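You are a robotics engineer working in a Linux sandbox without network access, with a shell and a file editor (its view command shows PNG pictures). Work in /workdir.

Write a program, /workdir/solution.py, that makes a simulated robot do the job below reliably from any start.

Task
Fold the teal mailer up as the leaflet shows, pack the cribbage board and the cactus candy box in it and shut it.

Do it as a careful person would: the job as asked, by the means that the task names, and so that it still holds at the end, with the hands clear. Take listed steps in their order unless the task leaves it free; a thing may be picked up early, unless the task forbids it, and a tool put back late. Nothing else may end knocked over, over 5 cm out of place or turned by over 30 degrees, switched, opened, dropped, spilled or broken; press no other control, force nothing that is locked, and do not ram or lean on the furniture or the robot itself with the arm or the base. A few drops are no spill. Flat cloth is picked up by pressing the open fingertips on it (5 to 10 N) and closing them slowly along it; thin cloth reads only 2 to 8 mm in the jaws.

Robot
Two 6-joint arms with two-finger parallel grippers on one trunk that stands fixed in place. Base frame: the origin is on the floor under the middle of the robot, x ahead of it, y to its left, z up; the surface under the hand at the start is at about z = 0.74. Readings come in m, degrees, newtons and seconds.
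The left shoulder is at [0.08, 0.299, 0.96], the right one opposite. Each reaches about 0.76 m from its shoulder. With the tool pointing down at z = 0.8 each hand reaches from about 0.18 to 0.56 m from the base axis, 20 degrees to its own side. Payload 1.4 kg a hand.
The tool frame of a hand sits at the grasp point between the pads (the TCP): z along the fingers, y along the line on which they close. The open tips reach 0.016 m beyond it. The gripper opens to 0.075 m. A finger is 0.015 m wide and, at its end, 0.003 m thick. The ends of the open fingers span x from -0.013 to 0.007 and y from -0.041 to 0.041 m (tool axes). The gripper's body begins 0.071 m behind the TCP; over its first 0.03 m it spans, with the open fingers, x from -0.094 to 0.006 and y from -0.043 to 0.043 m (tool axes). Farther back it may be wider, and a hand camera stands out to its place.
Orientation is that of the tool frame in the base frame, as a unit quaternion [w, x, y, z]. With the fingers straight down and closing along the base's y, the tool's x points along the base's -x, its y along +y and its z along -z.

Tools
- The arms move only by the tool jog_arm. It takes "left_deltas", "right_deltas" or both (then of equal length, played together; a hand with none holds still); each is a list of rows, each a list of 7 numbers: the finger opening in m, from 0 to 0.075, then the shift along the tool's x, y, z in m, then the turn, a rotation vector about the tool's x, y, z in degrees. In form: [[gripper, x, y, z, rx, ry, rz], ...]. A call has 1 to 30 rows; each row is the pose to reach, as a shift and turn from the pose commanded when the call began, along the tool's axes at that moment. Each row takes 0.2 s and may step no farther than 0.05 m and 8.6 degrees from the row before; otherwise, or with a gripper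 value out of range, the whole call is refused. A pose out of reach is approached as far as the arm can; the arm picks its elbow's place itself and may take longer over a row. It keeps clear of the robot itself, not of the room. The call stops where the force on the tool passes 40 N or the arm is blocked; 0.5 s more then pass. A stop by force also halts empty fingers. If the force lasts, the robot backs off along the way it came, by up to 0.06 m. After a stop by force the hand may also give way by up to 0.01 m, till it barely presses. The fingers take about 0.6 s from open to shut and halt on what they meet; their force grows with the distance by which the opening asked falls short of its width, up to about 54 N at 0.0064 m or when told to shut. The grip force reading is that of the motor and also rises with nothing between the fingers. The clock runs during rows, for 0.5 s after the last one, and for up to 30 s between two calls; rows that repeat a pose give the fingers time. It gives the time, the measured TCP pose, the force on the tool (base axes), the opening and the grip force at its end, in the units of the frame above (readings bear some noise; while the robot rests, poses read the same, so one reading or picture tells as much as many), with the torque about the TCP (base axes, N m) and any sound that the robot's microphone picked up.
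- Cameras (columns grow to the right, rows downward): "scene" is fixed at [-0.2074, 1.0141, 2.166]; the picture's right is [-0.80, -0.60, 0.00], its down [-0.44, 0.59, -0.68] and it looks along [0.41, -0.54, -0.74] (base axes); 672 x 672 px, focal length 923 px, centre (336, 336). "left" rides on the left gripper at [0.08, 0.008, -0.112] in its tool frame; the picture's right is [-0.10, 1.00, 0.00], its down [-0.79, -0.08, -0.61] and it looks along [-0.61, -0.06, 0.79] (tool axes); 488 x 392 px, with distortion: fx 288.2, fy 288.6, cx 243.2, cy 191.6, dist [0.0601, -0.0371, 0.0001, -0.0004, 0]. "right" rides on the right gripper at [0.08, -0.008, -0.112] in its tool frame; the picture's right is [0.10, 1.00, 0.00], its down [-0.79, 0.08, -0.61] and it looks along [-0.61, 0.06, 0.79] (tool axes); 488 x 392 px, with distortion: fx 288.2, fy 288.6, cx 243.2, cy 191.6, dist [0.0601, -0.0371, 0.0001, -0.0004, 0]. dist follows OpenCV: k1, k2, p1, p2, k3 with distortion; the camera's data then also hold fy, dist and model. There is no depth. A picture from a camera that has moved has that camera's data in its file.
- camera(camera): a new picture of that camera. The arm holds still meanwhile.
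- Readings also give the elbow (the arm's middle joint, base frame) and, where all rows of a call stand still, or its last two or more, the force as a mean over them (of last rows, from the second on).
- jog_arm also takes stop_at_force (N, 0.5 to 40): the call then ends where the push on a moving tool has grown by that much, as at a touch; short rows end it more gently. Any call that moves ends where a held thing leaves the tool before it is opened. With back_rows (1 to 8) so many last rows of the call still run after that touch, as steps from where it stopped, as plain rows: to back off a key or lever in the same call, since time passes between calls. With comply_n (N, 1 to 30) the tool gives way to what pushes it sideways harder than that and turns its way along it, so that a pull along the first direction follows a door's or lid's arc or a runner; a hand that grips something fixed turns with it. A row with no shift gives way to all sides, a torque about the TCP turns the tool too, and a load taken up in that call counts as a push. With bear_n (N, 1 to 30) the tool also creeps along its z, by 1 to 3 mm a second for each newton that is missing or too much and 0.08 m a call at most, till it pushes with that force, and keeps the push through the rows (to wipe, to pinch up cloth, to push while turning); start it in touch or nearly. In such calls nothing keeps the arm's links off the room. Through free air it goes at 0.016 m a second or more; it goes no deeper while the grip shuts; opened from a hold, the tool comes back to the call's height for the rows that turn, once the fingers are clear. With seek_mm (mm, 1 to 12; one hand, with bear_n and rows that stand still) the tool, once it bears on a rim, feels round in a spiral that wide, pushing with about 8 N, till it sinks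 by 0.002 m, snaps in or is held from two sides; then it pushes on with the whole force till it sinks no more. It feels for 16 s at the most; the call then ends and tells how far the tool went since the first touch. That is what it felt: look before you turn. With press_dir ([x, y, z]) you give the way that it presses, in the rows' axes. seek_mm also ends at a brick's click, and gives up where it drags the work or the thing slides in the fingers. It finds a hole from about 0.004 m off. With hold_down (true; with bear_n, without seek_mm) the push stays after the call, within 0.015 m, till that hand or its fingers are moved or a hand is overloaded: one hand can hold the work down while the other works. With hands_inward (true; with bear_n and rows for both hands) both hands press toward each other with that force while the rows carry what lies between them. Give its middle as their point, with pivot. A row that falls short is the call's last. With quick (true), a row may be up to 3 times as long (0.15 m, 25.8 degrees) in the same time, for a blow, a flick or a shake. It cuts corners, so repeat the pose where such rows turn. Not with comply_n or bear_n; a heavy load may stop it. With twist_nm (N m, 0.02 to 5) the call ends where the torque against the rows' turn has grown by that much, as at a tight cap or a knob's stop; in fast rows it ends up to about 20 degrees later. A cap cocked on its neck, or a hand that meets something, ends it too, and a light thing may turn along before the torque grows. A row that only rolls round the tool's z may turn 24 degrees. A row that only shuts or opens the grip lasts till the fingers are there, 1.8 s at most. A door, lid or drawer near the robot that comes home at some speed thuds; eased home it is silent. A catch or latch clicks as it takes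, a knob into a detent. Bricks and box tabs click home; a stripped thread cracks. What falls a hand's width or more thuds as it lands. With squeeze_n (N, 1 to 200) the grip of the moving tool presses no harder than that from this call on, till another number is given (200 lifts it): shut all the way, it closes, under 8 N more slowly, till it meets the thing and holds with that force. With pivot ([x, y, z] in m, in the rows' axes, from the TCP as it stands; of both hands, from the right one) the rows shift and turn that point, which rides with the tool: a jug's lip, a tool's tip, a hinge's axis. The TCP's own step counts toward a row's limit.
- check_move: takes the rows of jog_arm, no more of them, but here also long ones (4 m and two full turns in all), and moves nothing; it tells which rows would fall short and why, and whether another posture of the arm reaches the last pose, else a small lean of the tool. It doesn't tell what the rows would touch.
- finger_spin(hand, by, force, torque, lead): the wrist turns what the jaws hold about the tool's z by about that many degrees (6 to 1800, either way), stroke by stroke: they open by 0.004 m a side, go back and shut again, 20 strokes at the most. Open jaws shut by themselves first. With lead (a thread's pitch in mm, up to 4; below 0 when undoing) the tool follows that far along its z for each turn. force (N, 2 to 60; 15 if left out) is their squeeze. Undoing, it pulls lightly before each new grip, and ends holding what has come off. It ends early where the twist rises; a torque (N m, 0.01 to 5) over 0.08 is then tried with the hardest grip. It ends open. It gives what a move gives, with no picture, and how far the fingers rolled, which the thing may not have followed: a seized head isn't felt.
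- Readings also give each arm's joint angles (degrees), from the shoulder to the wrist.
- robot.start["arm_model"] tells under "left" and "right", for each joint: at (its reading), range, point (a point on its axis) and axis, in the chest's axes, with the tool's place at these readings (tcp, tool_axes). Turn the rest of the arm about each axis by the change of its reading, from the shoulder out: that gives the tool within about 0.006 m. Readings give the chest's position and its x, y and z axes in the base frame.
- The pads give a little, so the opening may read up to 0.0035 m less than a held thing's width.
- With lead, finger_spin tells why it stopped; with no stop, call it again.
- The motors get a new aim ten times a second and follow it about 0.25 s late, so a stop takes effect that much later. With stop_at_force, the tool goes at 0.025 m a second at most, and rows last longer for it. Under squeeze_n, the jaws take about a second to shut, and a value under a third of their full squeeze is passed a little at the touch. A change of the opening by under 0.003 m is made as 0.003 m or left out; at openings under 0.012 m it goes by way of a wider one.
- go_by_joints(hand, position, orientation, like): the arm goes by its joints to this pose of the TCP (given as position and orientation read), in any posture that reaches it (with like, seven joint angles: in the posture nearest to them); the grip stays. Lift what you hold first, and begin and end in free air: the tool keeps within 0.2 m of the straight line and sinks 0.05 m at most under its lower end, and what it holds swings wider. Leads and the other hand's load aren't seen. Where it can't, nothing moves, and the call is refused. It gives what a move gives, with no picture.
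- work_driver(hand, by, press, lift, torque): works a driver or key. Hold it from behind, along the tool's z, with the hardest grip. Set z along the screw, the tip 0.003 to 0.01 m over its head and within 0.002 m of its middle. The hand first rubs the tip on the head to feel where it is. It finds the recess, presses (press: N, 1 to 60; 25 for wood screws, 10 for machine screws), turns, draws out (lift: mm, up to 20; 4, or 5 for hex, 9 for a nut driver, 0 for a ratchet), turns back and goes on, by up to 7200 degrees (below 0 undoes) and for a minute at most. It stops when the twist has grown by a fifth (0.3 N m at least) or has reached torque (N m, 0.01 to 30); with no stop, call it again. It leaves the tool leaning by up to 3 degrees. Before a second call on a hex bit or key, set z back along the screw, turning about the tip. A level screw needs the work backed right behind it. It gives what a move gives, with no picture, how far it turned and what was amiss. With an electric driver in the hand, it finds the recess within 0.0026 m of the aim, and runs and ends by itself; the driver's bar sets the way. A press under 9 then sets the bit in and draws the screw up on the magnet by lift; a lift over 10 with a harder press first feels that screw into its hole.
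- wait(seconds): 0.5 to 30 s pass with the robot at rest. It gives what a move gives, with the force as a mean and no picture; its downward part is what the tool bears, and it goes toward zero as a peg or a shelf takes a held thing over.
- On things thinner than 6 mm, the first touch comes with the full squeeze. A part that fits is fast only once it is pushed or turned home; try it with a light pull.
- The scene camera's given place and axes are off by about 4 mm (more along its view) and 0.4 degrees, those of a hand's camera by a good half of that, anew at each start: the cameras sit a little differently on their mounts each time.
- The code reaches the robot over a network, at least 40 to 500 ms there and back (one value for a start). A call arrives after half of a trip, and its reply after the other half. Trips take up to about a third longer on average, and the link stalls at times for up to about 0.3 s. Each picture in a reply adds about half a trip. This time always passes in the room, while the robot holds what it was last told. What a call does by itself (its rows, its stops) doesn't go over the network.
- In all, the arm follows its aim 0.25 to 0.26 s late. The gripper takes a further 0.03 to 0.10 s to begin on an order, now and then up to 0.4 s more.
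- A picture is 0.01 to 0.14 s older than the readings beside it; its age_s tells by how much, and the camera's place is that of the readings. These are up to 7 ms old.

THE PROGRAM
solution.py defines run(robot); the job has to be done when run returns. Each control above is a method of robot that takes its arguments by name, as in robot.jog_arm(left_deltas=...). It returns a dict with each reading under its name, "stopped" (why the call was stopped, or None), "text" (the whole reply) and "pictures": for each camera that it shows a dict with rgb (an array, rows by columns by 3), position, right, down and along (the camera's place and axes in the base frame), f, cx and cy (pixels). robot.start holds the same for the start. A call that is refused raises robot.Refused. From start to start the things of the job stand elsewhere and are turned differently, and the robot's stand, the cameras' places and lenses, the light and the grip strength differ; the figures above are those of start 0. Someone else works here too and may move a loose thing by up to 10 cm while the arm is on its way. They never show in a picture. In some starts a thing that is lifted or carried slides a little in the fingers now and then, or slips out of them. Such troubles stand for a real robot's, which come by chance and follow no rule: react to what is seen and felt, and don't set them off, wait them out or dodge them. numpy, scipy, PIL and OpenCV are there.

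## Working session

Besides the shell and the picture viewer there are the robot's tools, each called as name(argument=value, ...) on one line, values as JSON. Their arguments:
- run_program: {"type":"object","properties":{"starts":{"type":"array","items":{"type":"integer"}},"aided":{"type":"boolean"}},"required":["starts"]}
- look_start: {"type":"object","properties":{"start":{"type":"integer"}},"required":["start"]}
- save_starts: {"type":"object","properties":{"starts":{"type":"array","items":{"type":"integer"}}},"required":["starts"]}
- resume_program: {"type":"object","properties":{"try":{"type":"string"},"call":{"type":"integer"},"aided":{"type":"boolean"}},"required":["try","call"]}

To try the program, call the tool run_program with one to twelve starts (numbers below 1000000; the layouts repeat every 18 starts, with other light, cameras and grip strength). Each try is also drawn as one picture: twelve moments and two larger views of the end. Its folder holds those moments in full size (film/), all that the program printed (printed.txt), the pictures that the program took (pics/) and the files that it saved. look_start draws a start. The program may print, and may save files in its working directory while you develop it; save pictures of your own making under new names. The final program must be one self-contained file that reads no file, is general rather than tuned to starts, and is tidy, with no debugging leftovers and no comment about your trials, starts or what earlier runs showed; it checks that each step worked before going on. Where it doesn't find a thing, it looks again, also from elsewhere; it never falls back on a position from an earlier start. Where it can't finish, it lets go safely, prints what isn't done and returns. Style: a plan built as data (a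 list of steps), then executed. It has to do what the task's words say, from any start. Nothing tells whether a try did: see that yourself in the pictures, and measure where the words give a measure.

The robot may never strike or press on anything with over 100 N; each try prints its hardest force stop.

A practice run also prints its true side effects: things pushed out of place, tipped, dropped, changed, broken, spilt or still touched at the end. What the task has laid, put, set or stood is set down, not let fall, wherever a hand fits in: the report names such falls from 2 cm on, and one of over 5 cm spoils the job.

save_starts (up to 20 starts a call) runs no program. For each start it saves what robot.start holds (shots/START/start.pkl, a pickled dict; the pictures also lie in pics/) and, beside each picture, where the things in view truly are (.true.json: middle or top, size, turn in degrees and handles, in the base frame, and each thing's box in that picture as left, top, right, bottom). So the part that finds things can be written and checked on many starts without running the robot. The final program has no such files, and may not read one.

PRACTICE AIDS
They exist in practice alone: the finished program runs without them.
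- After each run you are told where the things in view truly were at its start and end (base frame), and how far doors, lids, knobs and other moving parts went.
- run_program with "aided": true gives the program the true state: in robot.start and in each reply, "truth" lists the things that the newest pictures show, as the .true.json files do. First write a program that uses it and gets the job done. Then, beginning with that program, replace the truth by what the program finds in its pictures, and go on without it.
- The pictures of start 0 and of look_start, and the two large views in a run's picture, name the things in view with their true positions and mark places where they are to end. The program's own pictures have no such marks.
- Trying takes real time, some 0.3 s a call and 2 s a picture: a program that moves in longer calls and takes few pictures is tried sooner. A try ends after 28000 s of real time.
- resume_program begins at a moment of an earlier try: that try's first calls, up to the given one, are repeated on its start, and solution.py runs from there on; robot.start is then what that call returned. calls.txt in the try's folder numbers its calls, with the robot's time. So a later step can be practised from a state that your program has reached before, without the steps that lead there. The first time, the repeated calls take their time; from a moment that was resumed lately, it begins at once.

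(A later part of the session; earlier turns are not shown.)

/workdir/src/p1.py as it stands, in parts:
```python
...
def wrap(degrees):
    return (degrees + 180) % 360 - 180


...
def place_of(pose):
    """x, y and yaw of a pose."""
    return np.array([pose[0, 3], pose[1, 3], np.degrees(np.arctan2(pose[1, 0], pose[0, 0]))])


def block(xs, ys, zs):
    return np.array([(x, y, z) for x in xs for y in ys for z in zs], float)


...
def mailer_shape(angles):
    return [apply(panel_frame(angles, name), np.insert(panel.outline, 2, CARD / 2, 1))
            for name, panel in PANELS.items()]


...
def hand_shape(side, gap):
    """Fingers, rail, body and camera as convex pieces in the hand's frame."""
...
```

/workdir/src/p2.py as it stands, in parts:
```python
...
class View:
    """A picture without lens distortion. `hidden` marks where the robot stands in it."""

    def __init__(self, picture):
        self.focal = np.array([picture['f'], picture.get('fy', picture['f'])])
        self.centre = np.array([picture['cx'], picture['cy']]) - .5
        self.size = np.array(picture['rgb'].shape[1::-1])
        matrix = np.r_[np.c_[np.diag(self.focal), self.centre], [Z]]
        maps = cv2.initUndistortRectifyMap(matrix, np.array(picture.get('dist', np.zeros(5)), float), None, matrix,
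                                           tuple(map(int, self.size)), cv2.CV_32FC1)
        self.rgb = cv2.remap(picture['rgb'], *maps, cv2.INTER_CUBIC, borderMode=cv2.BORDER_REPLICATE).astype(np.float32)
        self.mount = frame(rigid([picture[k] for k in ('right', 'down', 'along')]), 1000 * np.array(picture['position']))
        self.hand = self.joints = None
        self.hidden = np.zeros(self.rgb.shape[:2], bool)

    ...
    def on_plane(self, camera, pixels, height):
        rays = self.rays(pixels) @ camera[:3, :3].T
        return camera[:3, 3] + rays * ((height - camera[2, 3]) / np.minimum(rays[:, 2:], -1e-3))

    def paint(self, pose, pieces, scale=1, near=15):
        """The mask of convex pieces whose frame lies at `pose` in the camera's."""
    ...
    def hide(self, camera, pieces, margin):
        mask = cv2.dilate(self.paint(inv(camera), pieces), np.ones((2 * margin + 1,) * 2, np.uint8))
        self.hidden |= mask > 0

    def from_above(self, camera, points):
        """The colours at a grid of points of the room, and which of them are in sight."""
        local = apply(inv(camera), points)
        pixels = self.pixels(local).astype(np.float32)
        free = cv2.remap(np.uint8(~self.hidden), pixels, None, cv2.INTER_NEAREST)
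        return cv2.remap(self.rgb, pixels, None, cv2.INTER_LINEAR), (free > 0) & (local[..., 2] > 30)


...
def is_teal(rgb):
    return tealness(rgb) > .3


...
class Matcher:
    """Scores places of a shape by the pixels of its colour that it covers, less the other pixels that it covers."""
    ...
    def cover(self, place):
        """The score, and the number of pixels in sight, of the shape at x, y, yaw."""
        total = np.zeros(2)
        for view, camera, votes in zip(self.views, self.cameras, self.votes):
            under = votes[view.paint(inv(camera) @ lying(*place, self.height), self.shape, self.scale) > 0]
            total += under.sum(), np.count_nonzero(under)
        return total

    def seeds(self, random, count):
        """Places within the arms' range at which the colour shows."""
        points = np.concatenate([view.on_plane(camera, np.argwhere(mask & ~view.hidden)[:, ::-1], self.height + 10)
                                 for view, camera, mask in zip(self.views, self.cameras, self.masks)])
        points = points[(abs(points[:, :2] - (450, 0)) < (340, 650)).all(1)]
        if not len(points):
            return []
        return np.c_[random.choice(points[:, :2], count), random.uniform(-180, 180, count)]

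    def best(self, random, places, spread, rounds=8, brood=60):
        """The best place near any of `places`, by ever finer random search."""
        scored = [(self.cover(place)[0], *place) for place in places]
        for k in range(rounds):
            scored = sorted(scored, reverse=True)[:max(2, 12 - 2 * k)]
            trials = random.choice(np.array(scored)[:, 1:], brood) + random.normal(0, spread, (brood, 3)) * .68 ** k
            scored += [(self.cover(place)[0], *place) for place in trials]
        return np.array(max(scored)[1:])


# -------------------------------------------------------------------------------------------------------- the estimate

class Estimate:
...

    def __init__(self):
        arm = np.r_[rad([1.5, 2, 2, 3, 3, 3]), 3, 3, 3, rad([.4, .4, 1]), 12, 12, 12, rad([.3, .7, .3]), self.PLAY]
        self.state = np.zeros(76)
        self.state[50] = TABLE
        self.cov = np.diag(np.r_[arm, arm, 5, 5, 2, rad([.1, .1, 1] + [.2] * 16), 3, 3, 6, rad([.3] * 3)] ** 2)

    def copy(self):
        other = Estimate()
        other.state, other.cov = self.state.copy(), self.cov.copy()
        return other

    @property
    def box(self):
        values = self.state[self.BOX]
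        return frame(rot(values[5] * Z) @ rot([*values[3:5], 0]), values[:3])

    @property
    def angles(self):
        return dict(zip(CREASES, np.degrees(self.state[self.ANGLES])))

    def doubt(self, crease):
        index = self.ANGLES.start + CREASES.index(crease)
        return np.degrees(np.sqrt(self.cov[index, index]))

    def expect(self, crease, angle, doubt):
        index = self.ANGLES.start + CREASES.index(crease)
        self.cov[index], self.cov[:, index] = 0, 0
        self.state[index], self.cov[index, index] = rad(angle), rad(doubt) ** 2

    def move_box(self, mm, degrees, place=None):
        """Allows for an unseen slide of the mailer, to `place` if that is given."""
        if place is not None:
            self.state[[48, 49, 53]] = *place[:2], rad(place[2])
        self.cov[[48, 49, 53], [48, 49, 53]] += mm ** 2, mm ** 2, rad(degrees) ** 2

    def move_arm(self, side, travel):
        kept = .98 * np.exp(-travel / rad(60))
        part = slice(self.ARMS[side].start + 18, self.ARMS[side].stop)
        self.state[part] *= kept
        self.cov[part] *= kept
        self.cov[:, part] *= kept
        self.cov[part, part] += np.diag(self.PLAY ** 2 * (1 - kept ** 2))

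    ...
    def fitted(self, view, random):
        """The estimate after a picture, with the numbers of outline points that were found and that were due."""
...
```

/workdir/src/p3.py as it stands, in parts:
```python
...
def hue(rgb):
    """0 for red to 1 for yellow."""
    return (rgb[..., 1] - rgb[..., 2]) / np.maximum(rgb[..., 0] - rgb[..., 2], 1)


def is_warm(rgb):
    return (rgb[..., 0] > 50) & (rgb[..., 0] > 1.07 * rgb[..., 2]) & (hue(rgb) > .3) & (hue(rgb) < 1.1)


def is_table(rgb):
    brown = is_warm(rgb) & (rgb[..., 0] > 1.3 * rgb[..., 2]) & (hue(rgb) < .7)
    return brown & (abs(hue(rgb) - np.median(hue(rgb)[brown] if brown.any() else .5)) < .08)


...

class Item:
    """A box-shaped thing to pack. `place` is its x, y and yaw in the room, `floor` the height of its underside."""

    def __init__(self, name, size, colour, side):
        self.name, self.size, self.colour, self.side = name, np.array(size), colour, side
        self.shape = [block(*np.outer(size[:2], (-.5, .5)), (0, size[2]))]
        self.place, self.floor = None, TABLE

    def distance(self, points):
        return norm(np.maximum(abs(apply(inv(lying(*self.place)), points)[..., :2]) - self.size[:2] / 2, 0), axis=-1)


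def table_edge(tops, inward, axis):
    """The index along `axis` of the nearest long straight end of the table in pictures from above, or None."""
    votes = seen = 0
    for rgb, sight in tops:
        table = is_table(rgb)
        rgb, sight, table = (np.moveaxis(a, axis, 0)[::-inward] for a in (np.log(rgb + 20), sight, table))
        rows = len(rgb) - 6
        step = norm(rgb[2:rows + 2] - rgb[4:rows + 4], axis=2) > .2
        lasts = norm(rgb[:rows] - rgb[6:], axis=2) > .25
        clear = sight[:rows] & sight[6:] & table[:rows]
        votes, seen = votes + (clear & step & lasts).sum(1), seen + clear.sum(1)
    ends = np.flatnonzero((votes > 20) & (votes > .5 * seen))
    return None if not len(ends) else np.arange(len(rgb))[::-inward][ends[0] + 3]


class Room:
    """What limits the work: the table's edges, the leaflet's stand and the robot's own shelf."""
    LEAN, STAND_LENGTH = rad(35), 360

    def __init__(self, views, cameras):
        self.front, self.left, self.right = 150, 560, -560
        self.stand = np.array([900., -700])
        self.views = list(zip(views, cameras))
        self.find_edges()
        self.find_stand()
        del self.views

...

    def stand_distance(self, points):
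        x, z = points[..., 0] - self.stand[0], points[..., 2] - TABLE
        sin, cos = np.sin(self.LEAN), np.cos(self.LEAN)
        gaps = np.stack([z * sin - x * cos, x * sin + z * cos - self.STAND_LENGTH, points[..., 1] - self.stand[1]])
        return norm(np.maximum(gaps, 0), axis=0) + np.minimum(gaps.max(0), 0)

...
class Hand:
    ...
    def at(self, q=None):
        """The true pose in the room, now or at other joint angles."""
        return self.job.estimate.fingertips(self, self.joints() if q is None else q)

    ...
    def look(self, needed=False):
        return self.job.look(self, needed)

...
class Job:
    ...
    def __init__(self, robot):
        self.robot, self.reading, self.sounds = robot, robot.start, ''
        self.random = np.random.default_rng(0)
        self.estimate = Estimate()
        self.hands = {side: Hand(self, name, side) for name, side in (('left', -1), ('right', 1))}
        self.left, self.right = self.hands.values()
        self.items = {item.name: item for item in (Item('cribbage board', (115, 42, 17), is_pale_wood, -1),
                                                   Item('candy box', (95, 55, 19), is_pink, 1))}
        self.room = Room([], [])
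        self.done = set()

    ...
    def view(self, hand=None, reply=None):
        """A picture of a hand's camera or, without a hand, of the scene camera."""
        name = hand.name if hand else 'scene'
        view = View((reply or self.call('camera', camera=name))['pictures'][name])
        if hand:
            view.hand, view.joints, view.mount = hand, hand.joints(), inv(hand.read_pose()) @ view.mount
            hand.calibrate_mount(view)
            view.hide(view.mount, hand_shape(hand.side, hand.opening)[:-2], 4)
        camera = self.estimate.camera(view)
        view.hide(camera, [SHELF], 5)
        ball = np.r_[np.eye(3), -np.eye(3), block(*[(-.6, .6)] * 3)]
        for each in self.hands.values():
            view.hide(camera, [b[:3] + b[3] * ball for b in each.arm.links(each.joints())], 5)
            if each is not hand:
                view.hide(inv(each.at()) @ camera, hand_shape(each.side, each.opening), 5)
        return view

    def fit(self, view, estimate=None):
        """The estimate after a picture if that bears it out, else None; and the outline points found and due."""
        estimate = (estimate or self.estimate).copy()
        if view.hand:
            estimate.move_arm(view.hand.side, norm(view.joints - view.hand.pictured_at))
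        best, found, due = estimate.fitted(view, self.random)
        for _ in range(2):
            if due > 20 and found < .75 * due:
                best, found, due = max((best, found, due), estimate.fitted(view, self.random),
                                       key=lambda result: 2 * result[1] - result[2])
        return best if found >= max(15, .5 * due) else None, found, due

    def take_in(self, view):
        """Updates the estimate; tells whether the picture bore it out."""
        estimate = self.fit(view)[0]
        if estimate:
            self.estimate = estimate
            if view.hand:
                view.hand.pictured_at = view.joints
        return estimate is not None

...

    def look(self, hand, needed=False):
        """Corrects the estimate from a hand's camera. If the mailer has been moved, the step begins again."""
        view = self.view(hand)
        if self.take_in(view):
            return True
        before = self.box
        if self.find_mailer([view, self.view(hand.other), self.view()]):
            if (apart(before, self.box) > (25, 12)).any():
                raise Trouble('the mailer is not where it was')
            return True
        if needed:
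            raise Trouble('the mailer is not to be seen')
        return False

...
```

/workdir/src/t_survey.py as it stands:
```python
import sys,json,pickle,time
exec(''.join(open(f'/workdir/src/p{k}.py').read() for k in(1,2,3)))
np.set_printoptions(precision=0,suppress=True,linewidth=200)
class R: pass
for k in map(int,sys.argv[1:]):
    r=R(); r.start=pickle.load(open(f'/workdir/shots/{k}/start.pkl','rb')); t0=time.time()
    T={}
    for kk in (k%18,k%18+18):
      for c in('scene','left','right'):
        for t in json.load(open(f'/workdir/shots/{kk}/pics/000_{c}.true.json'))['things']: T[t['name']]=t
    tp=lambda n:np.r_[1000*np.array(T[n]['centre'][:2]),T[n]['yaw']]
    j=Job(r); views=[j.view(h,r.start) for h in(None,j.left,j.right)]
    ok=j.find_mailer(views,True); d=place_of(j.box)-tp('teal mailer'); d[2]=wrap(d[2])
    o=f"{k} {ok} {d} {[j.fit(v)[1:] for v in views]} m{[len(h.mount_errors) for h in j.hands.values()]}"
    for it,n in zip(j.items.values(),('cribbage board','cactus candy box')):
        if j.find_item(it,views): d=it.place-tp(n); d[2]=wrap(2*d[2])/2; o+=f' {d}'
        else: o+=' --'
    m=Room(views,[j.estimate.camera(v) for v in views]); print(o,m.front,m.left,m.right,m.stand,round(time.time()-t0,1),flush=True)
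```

View /workdir/pics/m.png

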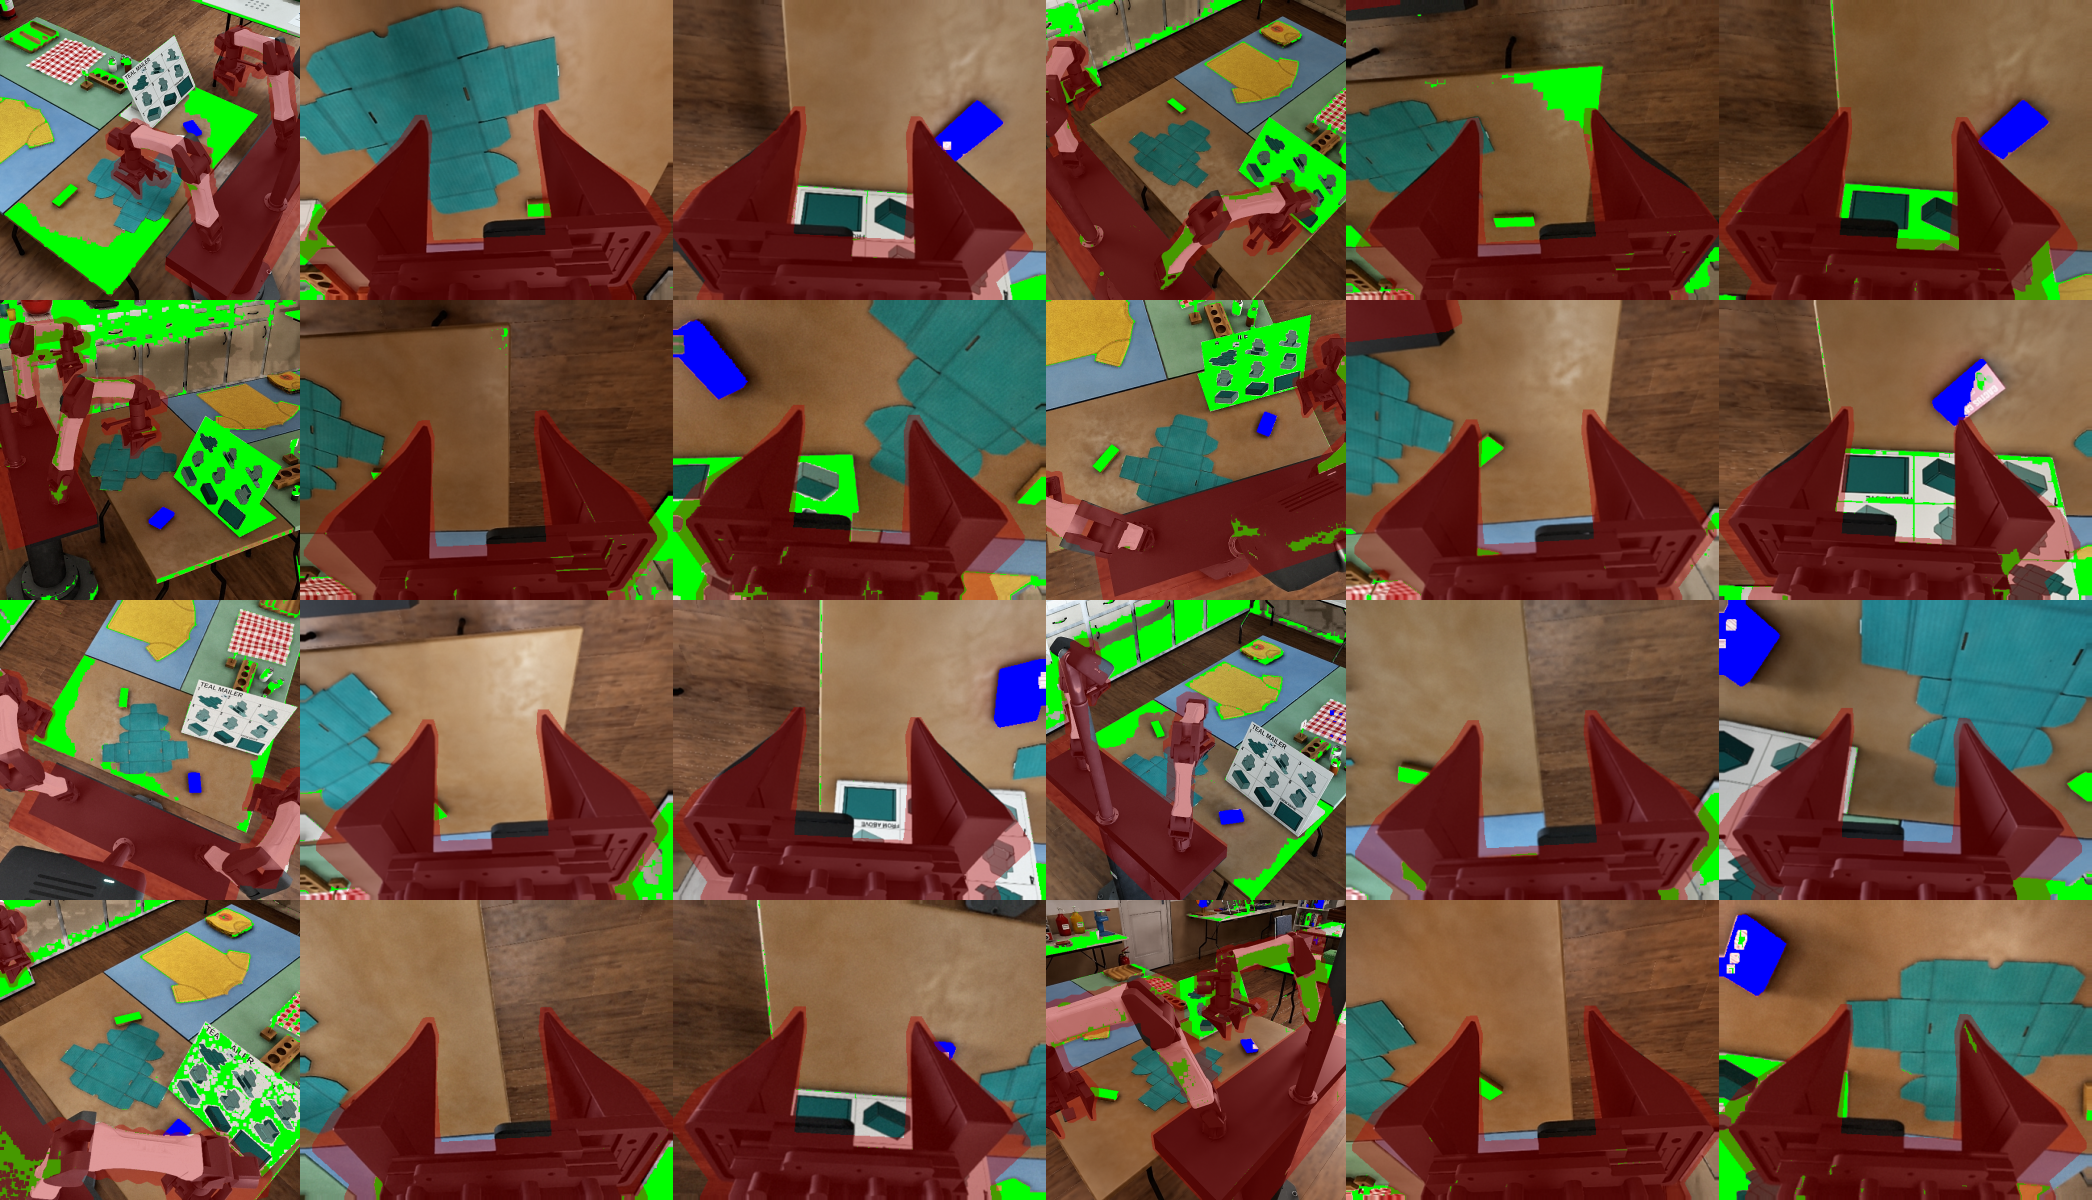

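```bash
cd /workdir && python3 - <<'E'
import re
p=open('src/p2.py').read()
p=p.replace('''        self.hand = self.joints = None
''','''        self.hand = self.joints = self.table = self.tint = None
''')
p=p.replace('''"""A picture without lens distortion. `hidden` marks where the robot stands in it."""''','''"""A picture without lens distortion.

    `hidden` marks the robot in it, `table` the free table top, and `tint` is the table's hue in its light.
    """''')
a=p.index('    def seeds(self, random, count)'); b=p.index('# -------------------------------------------------------------------------------------------------------- the estimate')
p=p[:a]+'''    def seeds(self, random, count):
        """Random places at which the colour shows on the table."""
        points = np.concatenate([
            view.on_plane(camera, np.argwhere(mask & view.table & ~view.hidden)[:, ::-1], self.height + 10)
            for view, camera, mask in zip(self.views, self.cameras, self.masks)])
        return np.c_[random.choice(points[:, :2], count), random.uniform(-180, 180, count)] if len(points) else []

    def best(self, random, places, spread, brood, rounds=9):
        """The best place near any of `places`, by ever finer random search from the best of each heading."""
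        scored = [(self.cover(place)[0], *place) for place in places]
        for k in range(rounds):
            leaders = {wrap(entry[3]) // 24: entry for entry in sorted(scored)}
            parents = np.array(sorted(leaders.values(), reverse=True)[:max(1, 10 - 2 * k)])[:, 1:]
            trials = random.choice(parents, brood) + random.normal(0, spread, (brood, 3)) * .7 ** k
            scored += [(self.cover(place)[0], *place) for place in trials]
        return np.array(max(scored)[1:])


'''+p[b:]
open('src/p2.py','w').write(p)
p=open('src/p3.py').read()
a=p.index('def is_table(rgb)'); b=p.index('class Item:')
p=p[:a]+'''def is_brown(rgb):
    return is_warm(rgb) & (rgb[..., 0] > 1.3 * rgb[..., 2]) & (hue(rgb) < .75)


def is_table(rgb, tint):
    return is_brown(rgb) & (abs(hue(rgb) - tint) < .08)


def filled(mask, size):
    return cv2.morphologyEx(np.uint8(mask), cv2.MORPH_CLOSE, np.ones((size, size), np.uint8)) > 0


def pale_wood(view):
    """Pixels that are yellower and much brighter than the table around them: all of them, and the sure ones."""
    rgb, table = view.rgb, np.float32(view.table & is_table(view.rgb, view.tint))
    around = cv2.blur(rgb[..., 1] * table, (121, 121)) / (cv2.blur(table, (121, 121)) + 1e-6)
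    yellow = is_warm(rgb) & ((hue(rgb) > view.tint + .07) | (rgb[..., 0] > 250)) & (rgb[..., 2] > .4 * rgb[..., 0])
    return yellow & (rgb[..., 1] > 1.3 * around), yellow & (rgb[..., 1] > 1.45 * around)


def pink(view):
    """Pixels that may be pink, and those that surely are."""
    red, green, blue = np.moveaxis(view.rgb, 2, 0)
    return (red > 1.12 * green + 8) & (blue > green), (red > 1.3 * green + 10) & (blue > 1.12 * green + 3)


'''+p[b:]
p=p.replace('''    def distance(self, points):
''','''    def mask(self, view, camera):
        """The patches of its colour that are not too large or too small for it, with their holes filled."""
        maybe, sure = self.colour(view)
        maybe = cv2.morphologyEx(np.uint8(filled(maybe & view.table & ~view.hidden, 3)), cv2.MORPH_OPEN, np.ones((3, 3)))
        mask = np.zeros_like(maybe)
        for border in cv2.findContours(maybe, cv2.RETR_EXTERNAL, cv2.CHAIN_APPROX_SIMPLE)[0]:
            hull = cv2.convexHull(border)
            width, length = sorted(cv2.minAreaRect(np.float32(view.on_plane(camera, hull[:, 0], TABLE + 15)[:, :2]))[1])
            patch = cv2.fillConvexPoly(np.zeros_like(mask), hull, 1)
            if 12 < width < self.size[1] + 45 and length < self.size[0] + 50 and sure[patch > 0].mean() > .15:
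                mask |= patch
        return mask > 0

    def distance(self, points):
''')
p=p.replace('''    for rgb, sight in tops:
        table = is_table(rgb)
''','''    for rgb, sight, table in tops:
''')
a=p.index('    def __init__(self, views, cameras):'); b=p.index('    def stand_distance')
p=p[:a]+'''    def __init__(self):
        self.front, self.left, self.right = 150, 580, -580
        self.stand = np.array([900., -700])

    def measure(self, views, cameras):
        def tops(xs, ys):
            points = np.stack([*np.meshgrid(xs, ys, indexing='ij'), np.full((len(xs), len(ys)), TABLE)], -1)
            for view, camera in zip(views, cameras):
                rgb, sight = view.from_above(camera, points)
                yield rgb, sight & ~is_teal(rgb), sight & is_table(rgb, view.tint)

        xs = np.arange(130, 370, 5)
        self.front = table_edge(tops(xs, np.arange(-440, 440, 5)), xs, 0, self.front)
        xs, ys = np.arange(self.front + 20, self.front + 260, 5), np.arange(380, 600, 5)
        self.left = table_edge(tops(xs, ys), ys, 1, self.left)
        self.right = table_edge(tops(xs, -ys), -ys, 1, self.right)
        xs, ys = np.arange(380, 780, 5), np.arange(-600, 200, 5)
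        self.stand = stand_corner(list(tops(xs, ys)), xs, ys, self.stand)

    def table_in(self, view, camera):
        """The part of a picture that shows the table top, up to the height of what lies on it."""
        x, y = self.stand
        top = self.STAND_LENGTH * np.array([np.sin(self.LEAN), 0, np.cos(self.LEAN)])
        foot = block((x, x + top[0]), (y, y - 430), [TABLE])
        table = block((self.front, 790), (self.right, self.left), (TABLE, TABLE + 20))
        return view.paint(inv(camera), [table]) > view.paint(inv(camera), [np.r_[foot, foot[:2] + top]])

'''+p[b:]
a=p.index('def table_edge('); b=p.index('class Room:')
p=p[:a]+'''def table_edge(tops, places, axis, default):
    """The first place, going outward along an axis of pictures from above, at which the table ends in a long line."""
    order = np.argsort(abs(places - 600 * (axis == 0)))
    votes = seen = np.zeros(len(places) - 6)
    for rgb, sight, table in tops:
        rgb, sight, table = (np.moveaxis(image, axis, 0)[order] for image in (np.log(rgb + 20), sight, table))
        sharp, lasting = norm(rgb[2:-4] - rgb[4:-2], axis=2) > .2, norm(rgb[:-6] - rgb[6:], axis=2) > .25
        clear = table[:-6] & sight[6:]
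        votes, seen = votes + (clear & sharp & lasting).sum(1), seen + clear.sum(1)
    ends = places[order][3:-3][(votes > 20) & (votes > .5 * seen)]
    return ends[0] if len(ends) else default


def stand_corner(tops, xs, ys, default):
    """The near left corner of the leaflet's stand: the end of the line where the table meets white card."""
    bare = np.any([table for _, _, table in tops], 0)
    border = []
    for rgb, sight, table in tops:
        white = sight & (rgb.min(2) > .75 * rgb.max(2)) & (rgb.min(2) > 90)
        rows, columns = np.nonzero(table[:-8] & ~white[1:-7] & white[2:-6] & ~bare[8:])
        border += list(zip(xs[rows + 2], ys[columns]))
    if len(border) < 25:
        return default
    border = np.array(border)
    lines = (abs(border @ (1, slope) - x) < 8 for slope in np.arange(-.15, .151, .025) for x in xs)
    foot = border[max(lines, key=np.count_nonzero)]
    foot = foot[(abs(foot[:, 1, None] - foot[:, 1]) < 30).sum(1) > 5]
    if len(foot) < 20:
        return default
    end = foot[:, 1].max()
    return np.array([np.median(foot[foot[:, 1] > end - 100, 0]) - 5, end + 10.])


'''+p[b:]
p=p.replace("is_pale_wood, -1","pale_wood, -1").replace("is_pink, 1","pink, 1").replace("Room([], [])","Room()")
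p=p.replace('''                view.hide(inv(each.at()) @ camera, hand_shape(each.side, each.opening), 5)
        return view
''','''                view.hide(inv(each.at()) @ camera, hand_shape(each.side, each.opening), 5)
        view.table = self.room.table_in(view, camera)
        middle = view.paint(inv(camera), [block((290, 600), (-450, 450), [TABLE])]) > view.hidden
        hues = hue(view.rgb[middle & is_brown(view.rgb)])
        view.tint = np.median(hues) if len(hues) else .5
        return view
''')
a=p.index('    def take_in(self, view)'); b=p.index('    def look(self, hand')
p=p[:a]+'''    def take_in(self, *views):
        """Updates the estimate if the pictures bear it out, and tells whether they do."""
        estimate, found, due = self.fit(views, self.estimate)
        if found < max(15, .5 * due):
            return False
        self.estimate = estimate
        for view in views:
            if view.hand:
                view.hand.pictured_at = view.joints
        return True

    def find_mailer(self, views, anywhere=False):
        """Searches the pictures for the mailer, near its last place or anywhere; tells whether it was found."""
        cameras, masks = [self.estimate.camera(view) for view in views], [is_teal(view.rgb) for view in views]
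        matcher, before = Matcher(views, cameras, masks, mailer_shape(self.angles)), self.estimate
        near = place_of(self.box) + self.random.normal(0, (50, 50, 15), (150, 3))
        seeds = matcher.seeds(self.random, 500) if anywhere else near
        if len(seeds):
            self.estimate = before.copy()
            self.estimate.move_box(20, 5, matcher.best(self.random, seeds, (35, 35, 10), 120 if anywhere else 40))
            if self.take_in(*views):
                return True
        self.estimate = before
        return False

    def find_item(self, item, views, floor=TABLE):
        """Searches the pictures for an item; tells whether it was found."""
        cameras = [self.estimate.camera(view) for view in views]
        masks = [item.mask(view, camera) for view, camera in zip(views, cameras)]
        matcher = Matcher(views, cameras, masks, item.shape, floor)
        seeds = matcher.seeds(self.random, 250)
        if not len(seeds):
            return False
        place = matcher.best(self.random, seeds, (15, 15, 12), 50)
        score, seen = matcher.cover(place)
        if seen < 80 or score < .4 * seen:
            return False
        item.place, item.floor = place, floor
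        return True

'''+p[b:]
a=p.index('    def fit(self, view, estimate=None)'); b=p.index('    def take_in(')
p=p[:a]+'''    def fit(self, views, estimate):
        """An estimate after those of the pictures that bear it out, and the outline points found and due in all."""
        total, joints = np.zeros(2), {hand: hand.pictured_at for hand in self.hands.values()}
        for view in views:
            estimate = estimate.copy()
            if view.hand:
                estimate.move_arm(view.hand.side, norm(view.joints - joints[view.hand]))
                joints[view.hand] = view.joints
            best, found, due = estimate.fitted(view, self.random)
            for _ in range(2):
                if due > 20 and found < .75 * due:
                    best, found, due = max((best, found, due), estimate.fitted(view, self.random),
                                           key=lambda result: 2 * result[1] - result[2])
            estimate = best if found >= max(15, .5 * due) else estimate
            total += found, due
        return estimate, *total

'''+p[b:]
open('src/p3.py','w').write(p)
t=open('src/t_survey.py').read()
t=t.replace("{[j.fit(v)[1:] for v in views]}","{np.array(j.fit(views,j.estimate)[1:])}")
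t=t.replace("    for it,n in zip","    m=j.room; m.measure(views,[j.estimate.camera(v) for v in views])\n    for v in views: v.table=m.table_in(v,j.estimate.camera(v))\n    for it,n in zip").replace("m=Room(views,[j.estimate.camera(v) for v in views]); ","")
open('src/t_survey.py','w').write(t)
E
export OMP_NUM_THREADS=1; (python3 src/t_survey.py $(seq 0 17) > /tmp/a.txt 2>&1 &  python3 src/t_survey.py $(seq 18 35) > /tmp/b.txt 2>&1; wait); paste -d'\n' /tmp/a.txt /tmp/b.txt
```

```text
0 True [ 7. -2.  1.] [664. 675.] m[1, 0] [10.  2.  3.] [ 8. -9.  0.] 280 580 -540 [ 650. -110.] 2.6
18 True [3. 9. 0.] [571. 590.] m[0, 0] -- [ 10. -10.   2.] 275 580 -530 [ 645. -100.] 2.6
1 True [-3.  4.  0.] [875. 893.] m[1, 1] -- [-1.  4.  1.] 275 470 -580 [ 575. -210.] 2.8
19 True [ 1. 11. -0.] [725. 744.] m[1, 1] [ 4. 34. -4.] [1. 9. 0.] 275 480 -580 [ 580. -205.] 2.8
2 True [2. 3. 0.] [536. 556.] m[1, 1] -- [ 5.  1. -2.] 190 580 -480 [495. -55.] 2.7
20 True [ 0. -0. -0.] [528. 547.] m[1, 0] [6. 1. 1.] [ -9. -12.   4.] 190 580 -490 [495. -60.] 2.5
3 True [12. -5. -1.] [683. 712.] m[1, 1] [27.  1.  2.] [ 7. -6. -0.] 150 580 -580 [ 495. -110.] 2.7
21 True [ 6.  4. -0.] [451. 465.] m[1, 1] [18.  7.  0.] [ 4.  1. -3.] 150 570 -580 [ 495. -100.] 2.6
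4 True [ 8. 12. -1.] [751. 778.] m[0, 1] [ 55.  12. -72.] [ 5.  8. -1.] 150 580 -525 [505. -50.] 2.7
22 True [ 7.  2. -0.] [847. 947.] m[1, 1] [13.  7. -1.] [ 6. -1.  1.] 180 580 -530 [505. -55.] 2.7
5 True [10. -0. -0.] [ 964. 1065.] m[0, 1] [14.  4.  1.] [ 7. -2. -3.] 185 580 -580 [ 460. -130.] 2.8
23 True [ 3.  5. -0.] [896. 936.] m[1, 1] [ 2.  8. -0.] [ 0.  2. -1.] 150 580 -580 [ 460. -140.] 2.8
6 True [-1.  6.  0.] [824. 895.] m[1, 0] [ 8.  7. -5.] [-2.  3. -1.] 225 580 -530 [530. -85.] 2.8
24 True [-2.  4.  1.] [686. 705.] m[1, 0] [ 1.  5. -5.] [ 1.  2. -1.] 225 580 -580 [530. -90.] 2.8
7 True [ 1. -2. -0.] [622. 624.] m[1, 0] [ 1. -5. -2.] [-1. -5. -0.] 225 580 -490 [568. -20.] 2.8
25 True [-5.  2.  1.] [608. 615.] m[1, 0] -- [-3. -2.  0.] 215 580 -490 [565. -10.] 2.8
8 True [2. 3. 0.] [377. 427.] m[1, 1] [ 1.  3. -0.] [ 0.  2. -0.] 150 565 -580 [ 490. -135.] 2.6
26 True [ 0.  1. -0.] [674. 699.] m[1, 1] [13. -1. 13.] [-1. -2. -2.] 150 565 -580 [ 490. -135.] 2.8
9 True [-1.  4.  1.] [582. 586.] m[1, 1] [ 8. 14. -2.] [-0.  1. -1.] 225 470 -580 [ 570. -240.] 2.7
27 True [-3.  3.  1.] [702. 715.] m[1, 1] [ 0. 20.  3.] [-0.  1.  0.] 220 465 -580 [ 570. -240.] 2.8
10 True [-2.  4.  0.] [890. 956.] m[1, 1] [-6.  9. -2.] [-2.  3.  0.] 150 580 -580 [ 460. -120.] 2.8
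28 True [ 6.  2. -0.] [775. 867.] m[0, 1] [10.  2. -3.] [5. 2. 0.] 175 570 -580 [ 470. -120.] 2.8
11 True [ 4.  6. -0.] [840. 859.] m[1, 1] [ 9. 11.  1.] [ 3.  3. -1.] 150 520 -580 [ 495. -190.] 2.8
29 True [ 0. 10.  0.] [747. 824.] m[1, 1] [ 4. 11.  1.] [ 0.  9. -0.] 150 500 -580 [ 495. -195.] 2.6
12 True [ 9.  5. -0.] [651. 667.] m[1, 1] -- [11.  0. -2.] 150 580 -535 [ 540. -100.] 2.8
30 True [ 2.  9. -0.] [808. 835.] m[0, 1] -- [ 3.  9. -0.] 195 580 -580 [530. -95.] 2.9
13 True [ 1. 16.  0.] [654. 699.] m[1, 1] [ 2. 17. -0.] [ 3. 15. -0.] 225 570 -575 [ 580. -130.] 2.8
31 True [-3.  1.  0.] [564. 599.] m[1, 1] [ 9. 18.  5.] [-1. -0.  0.] 225 555 -580 [ 575. -145.] 2.9
14 True [ 1.  1. -0.] [697. 744.] m[1, 1] [ 4.  9. -5.] [ 2. -1.  0.] 275 580 -580 [625. -95.] 2.8
32 True [-2.  1. -1.] [743. 763.] m[0, 0] -- [-3. -3. -0.] 275 580 -580 [620. -95.] 2.8
15 True [ 1.  1. -1.] [595. 629.] m[1, 1] [15.  2. -3.] [-1. -0.  0.] 225 520 -580 [ 500. -205.] 2.8
33 True [ 4.  1. -1.] [828. 846.] m[1, 1] [20.  1. -1.] [ 2. -2. -0.] 225 520 -580 [ 505. -205.] 2.9
16 True [-11.   5.   1.] [690. 706.] m[1, 0] [-15.   6.  -0.] [-9.  4.  0.] 150 580 -580 [ 490. -155.] 2.8
34 True [-1.  6.  0.] [898. 995.] m[1, 0] [-1.  6. -2.] [-0.  4. -0.] 165 520 -580 [ 500. -150.] 2.9
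17 True [5. 2. 0.] [681. 712.] m[0, 0] [20.  0.  1.] [4. 1. 1.] 185 580 -535 [495. -75.] 2.7
35 True [-8.  1.  1.] [645. 664.] m[0, 1] [-1.  2.  1.] [-5.  1.  1.] 150 580 -540 [485. -80.] 2.8
```

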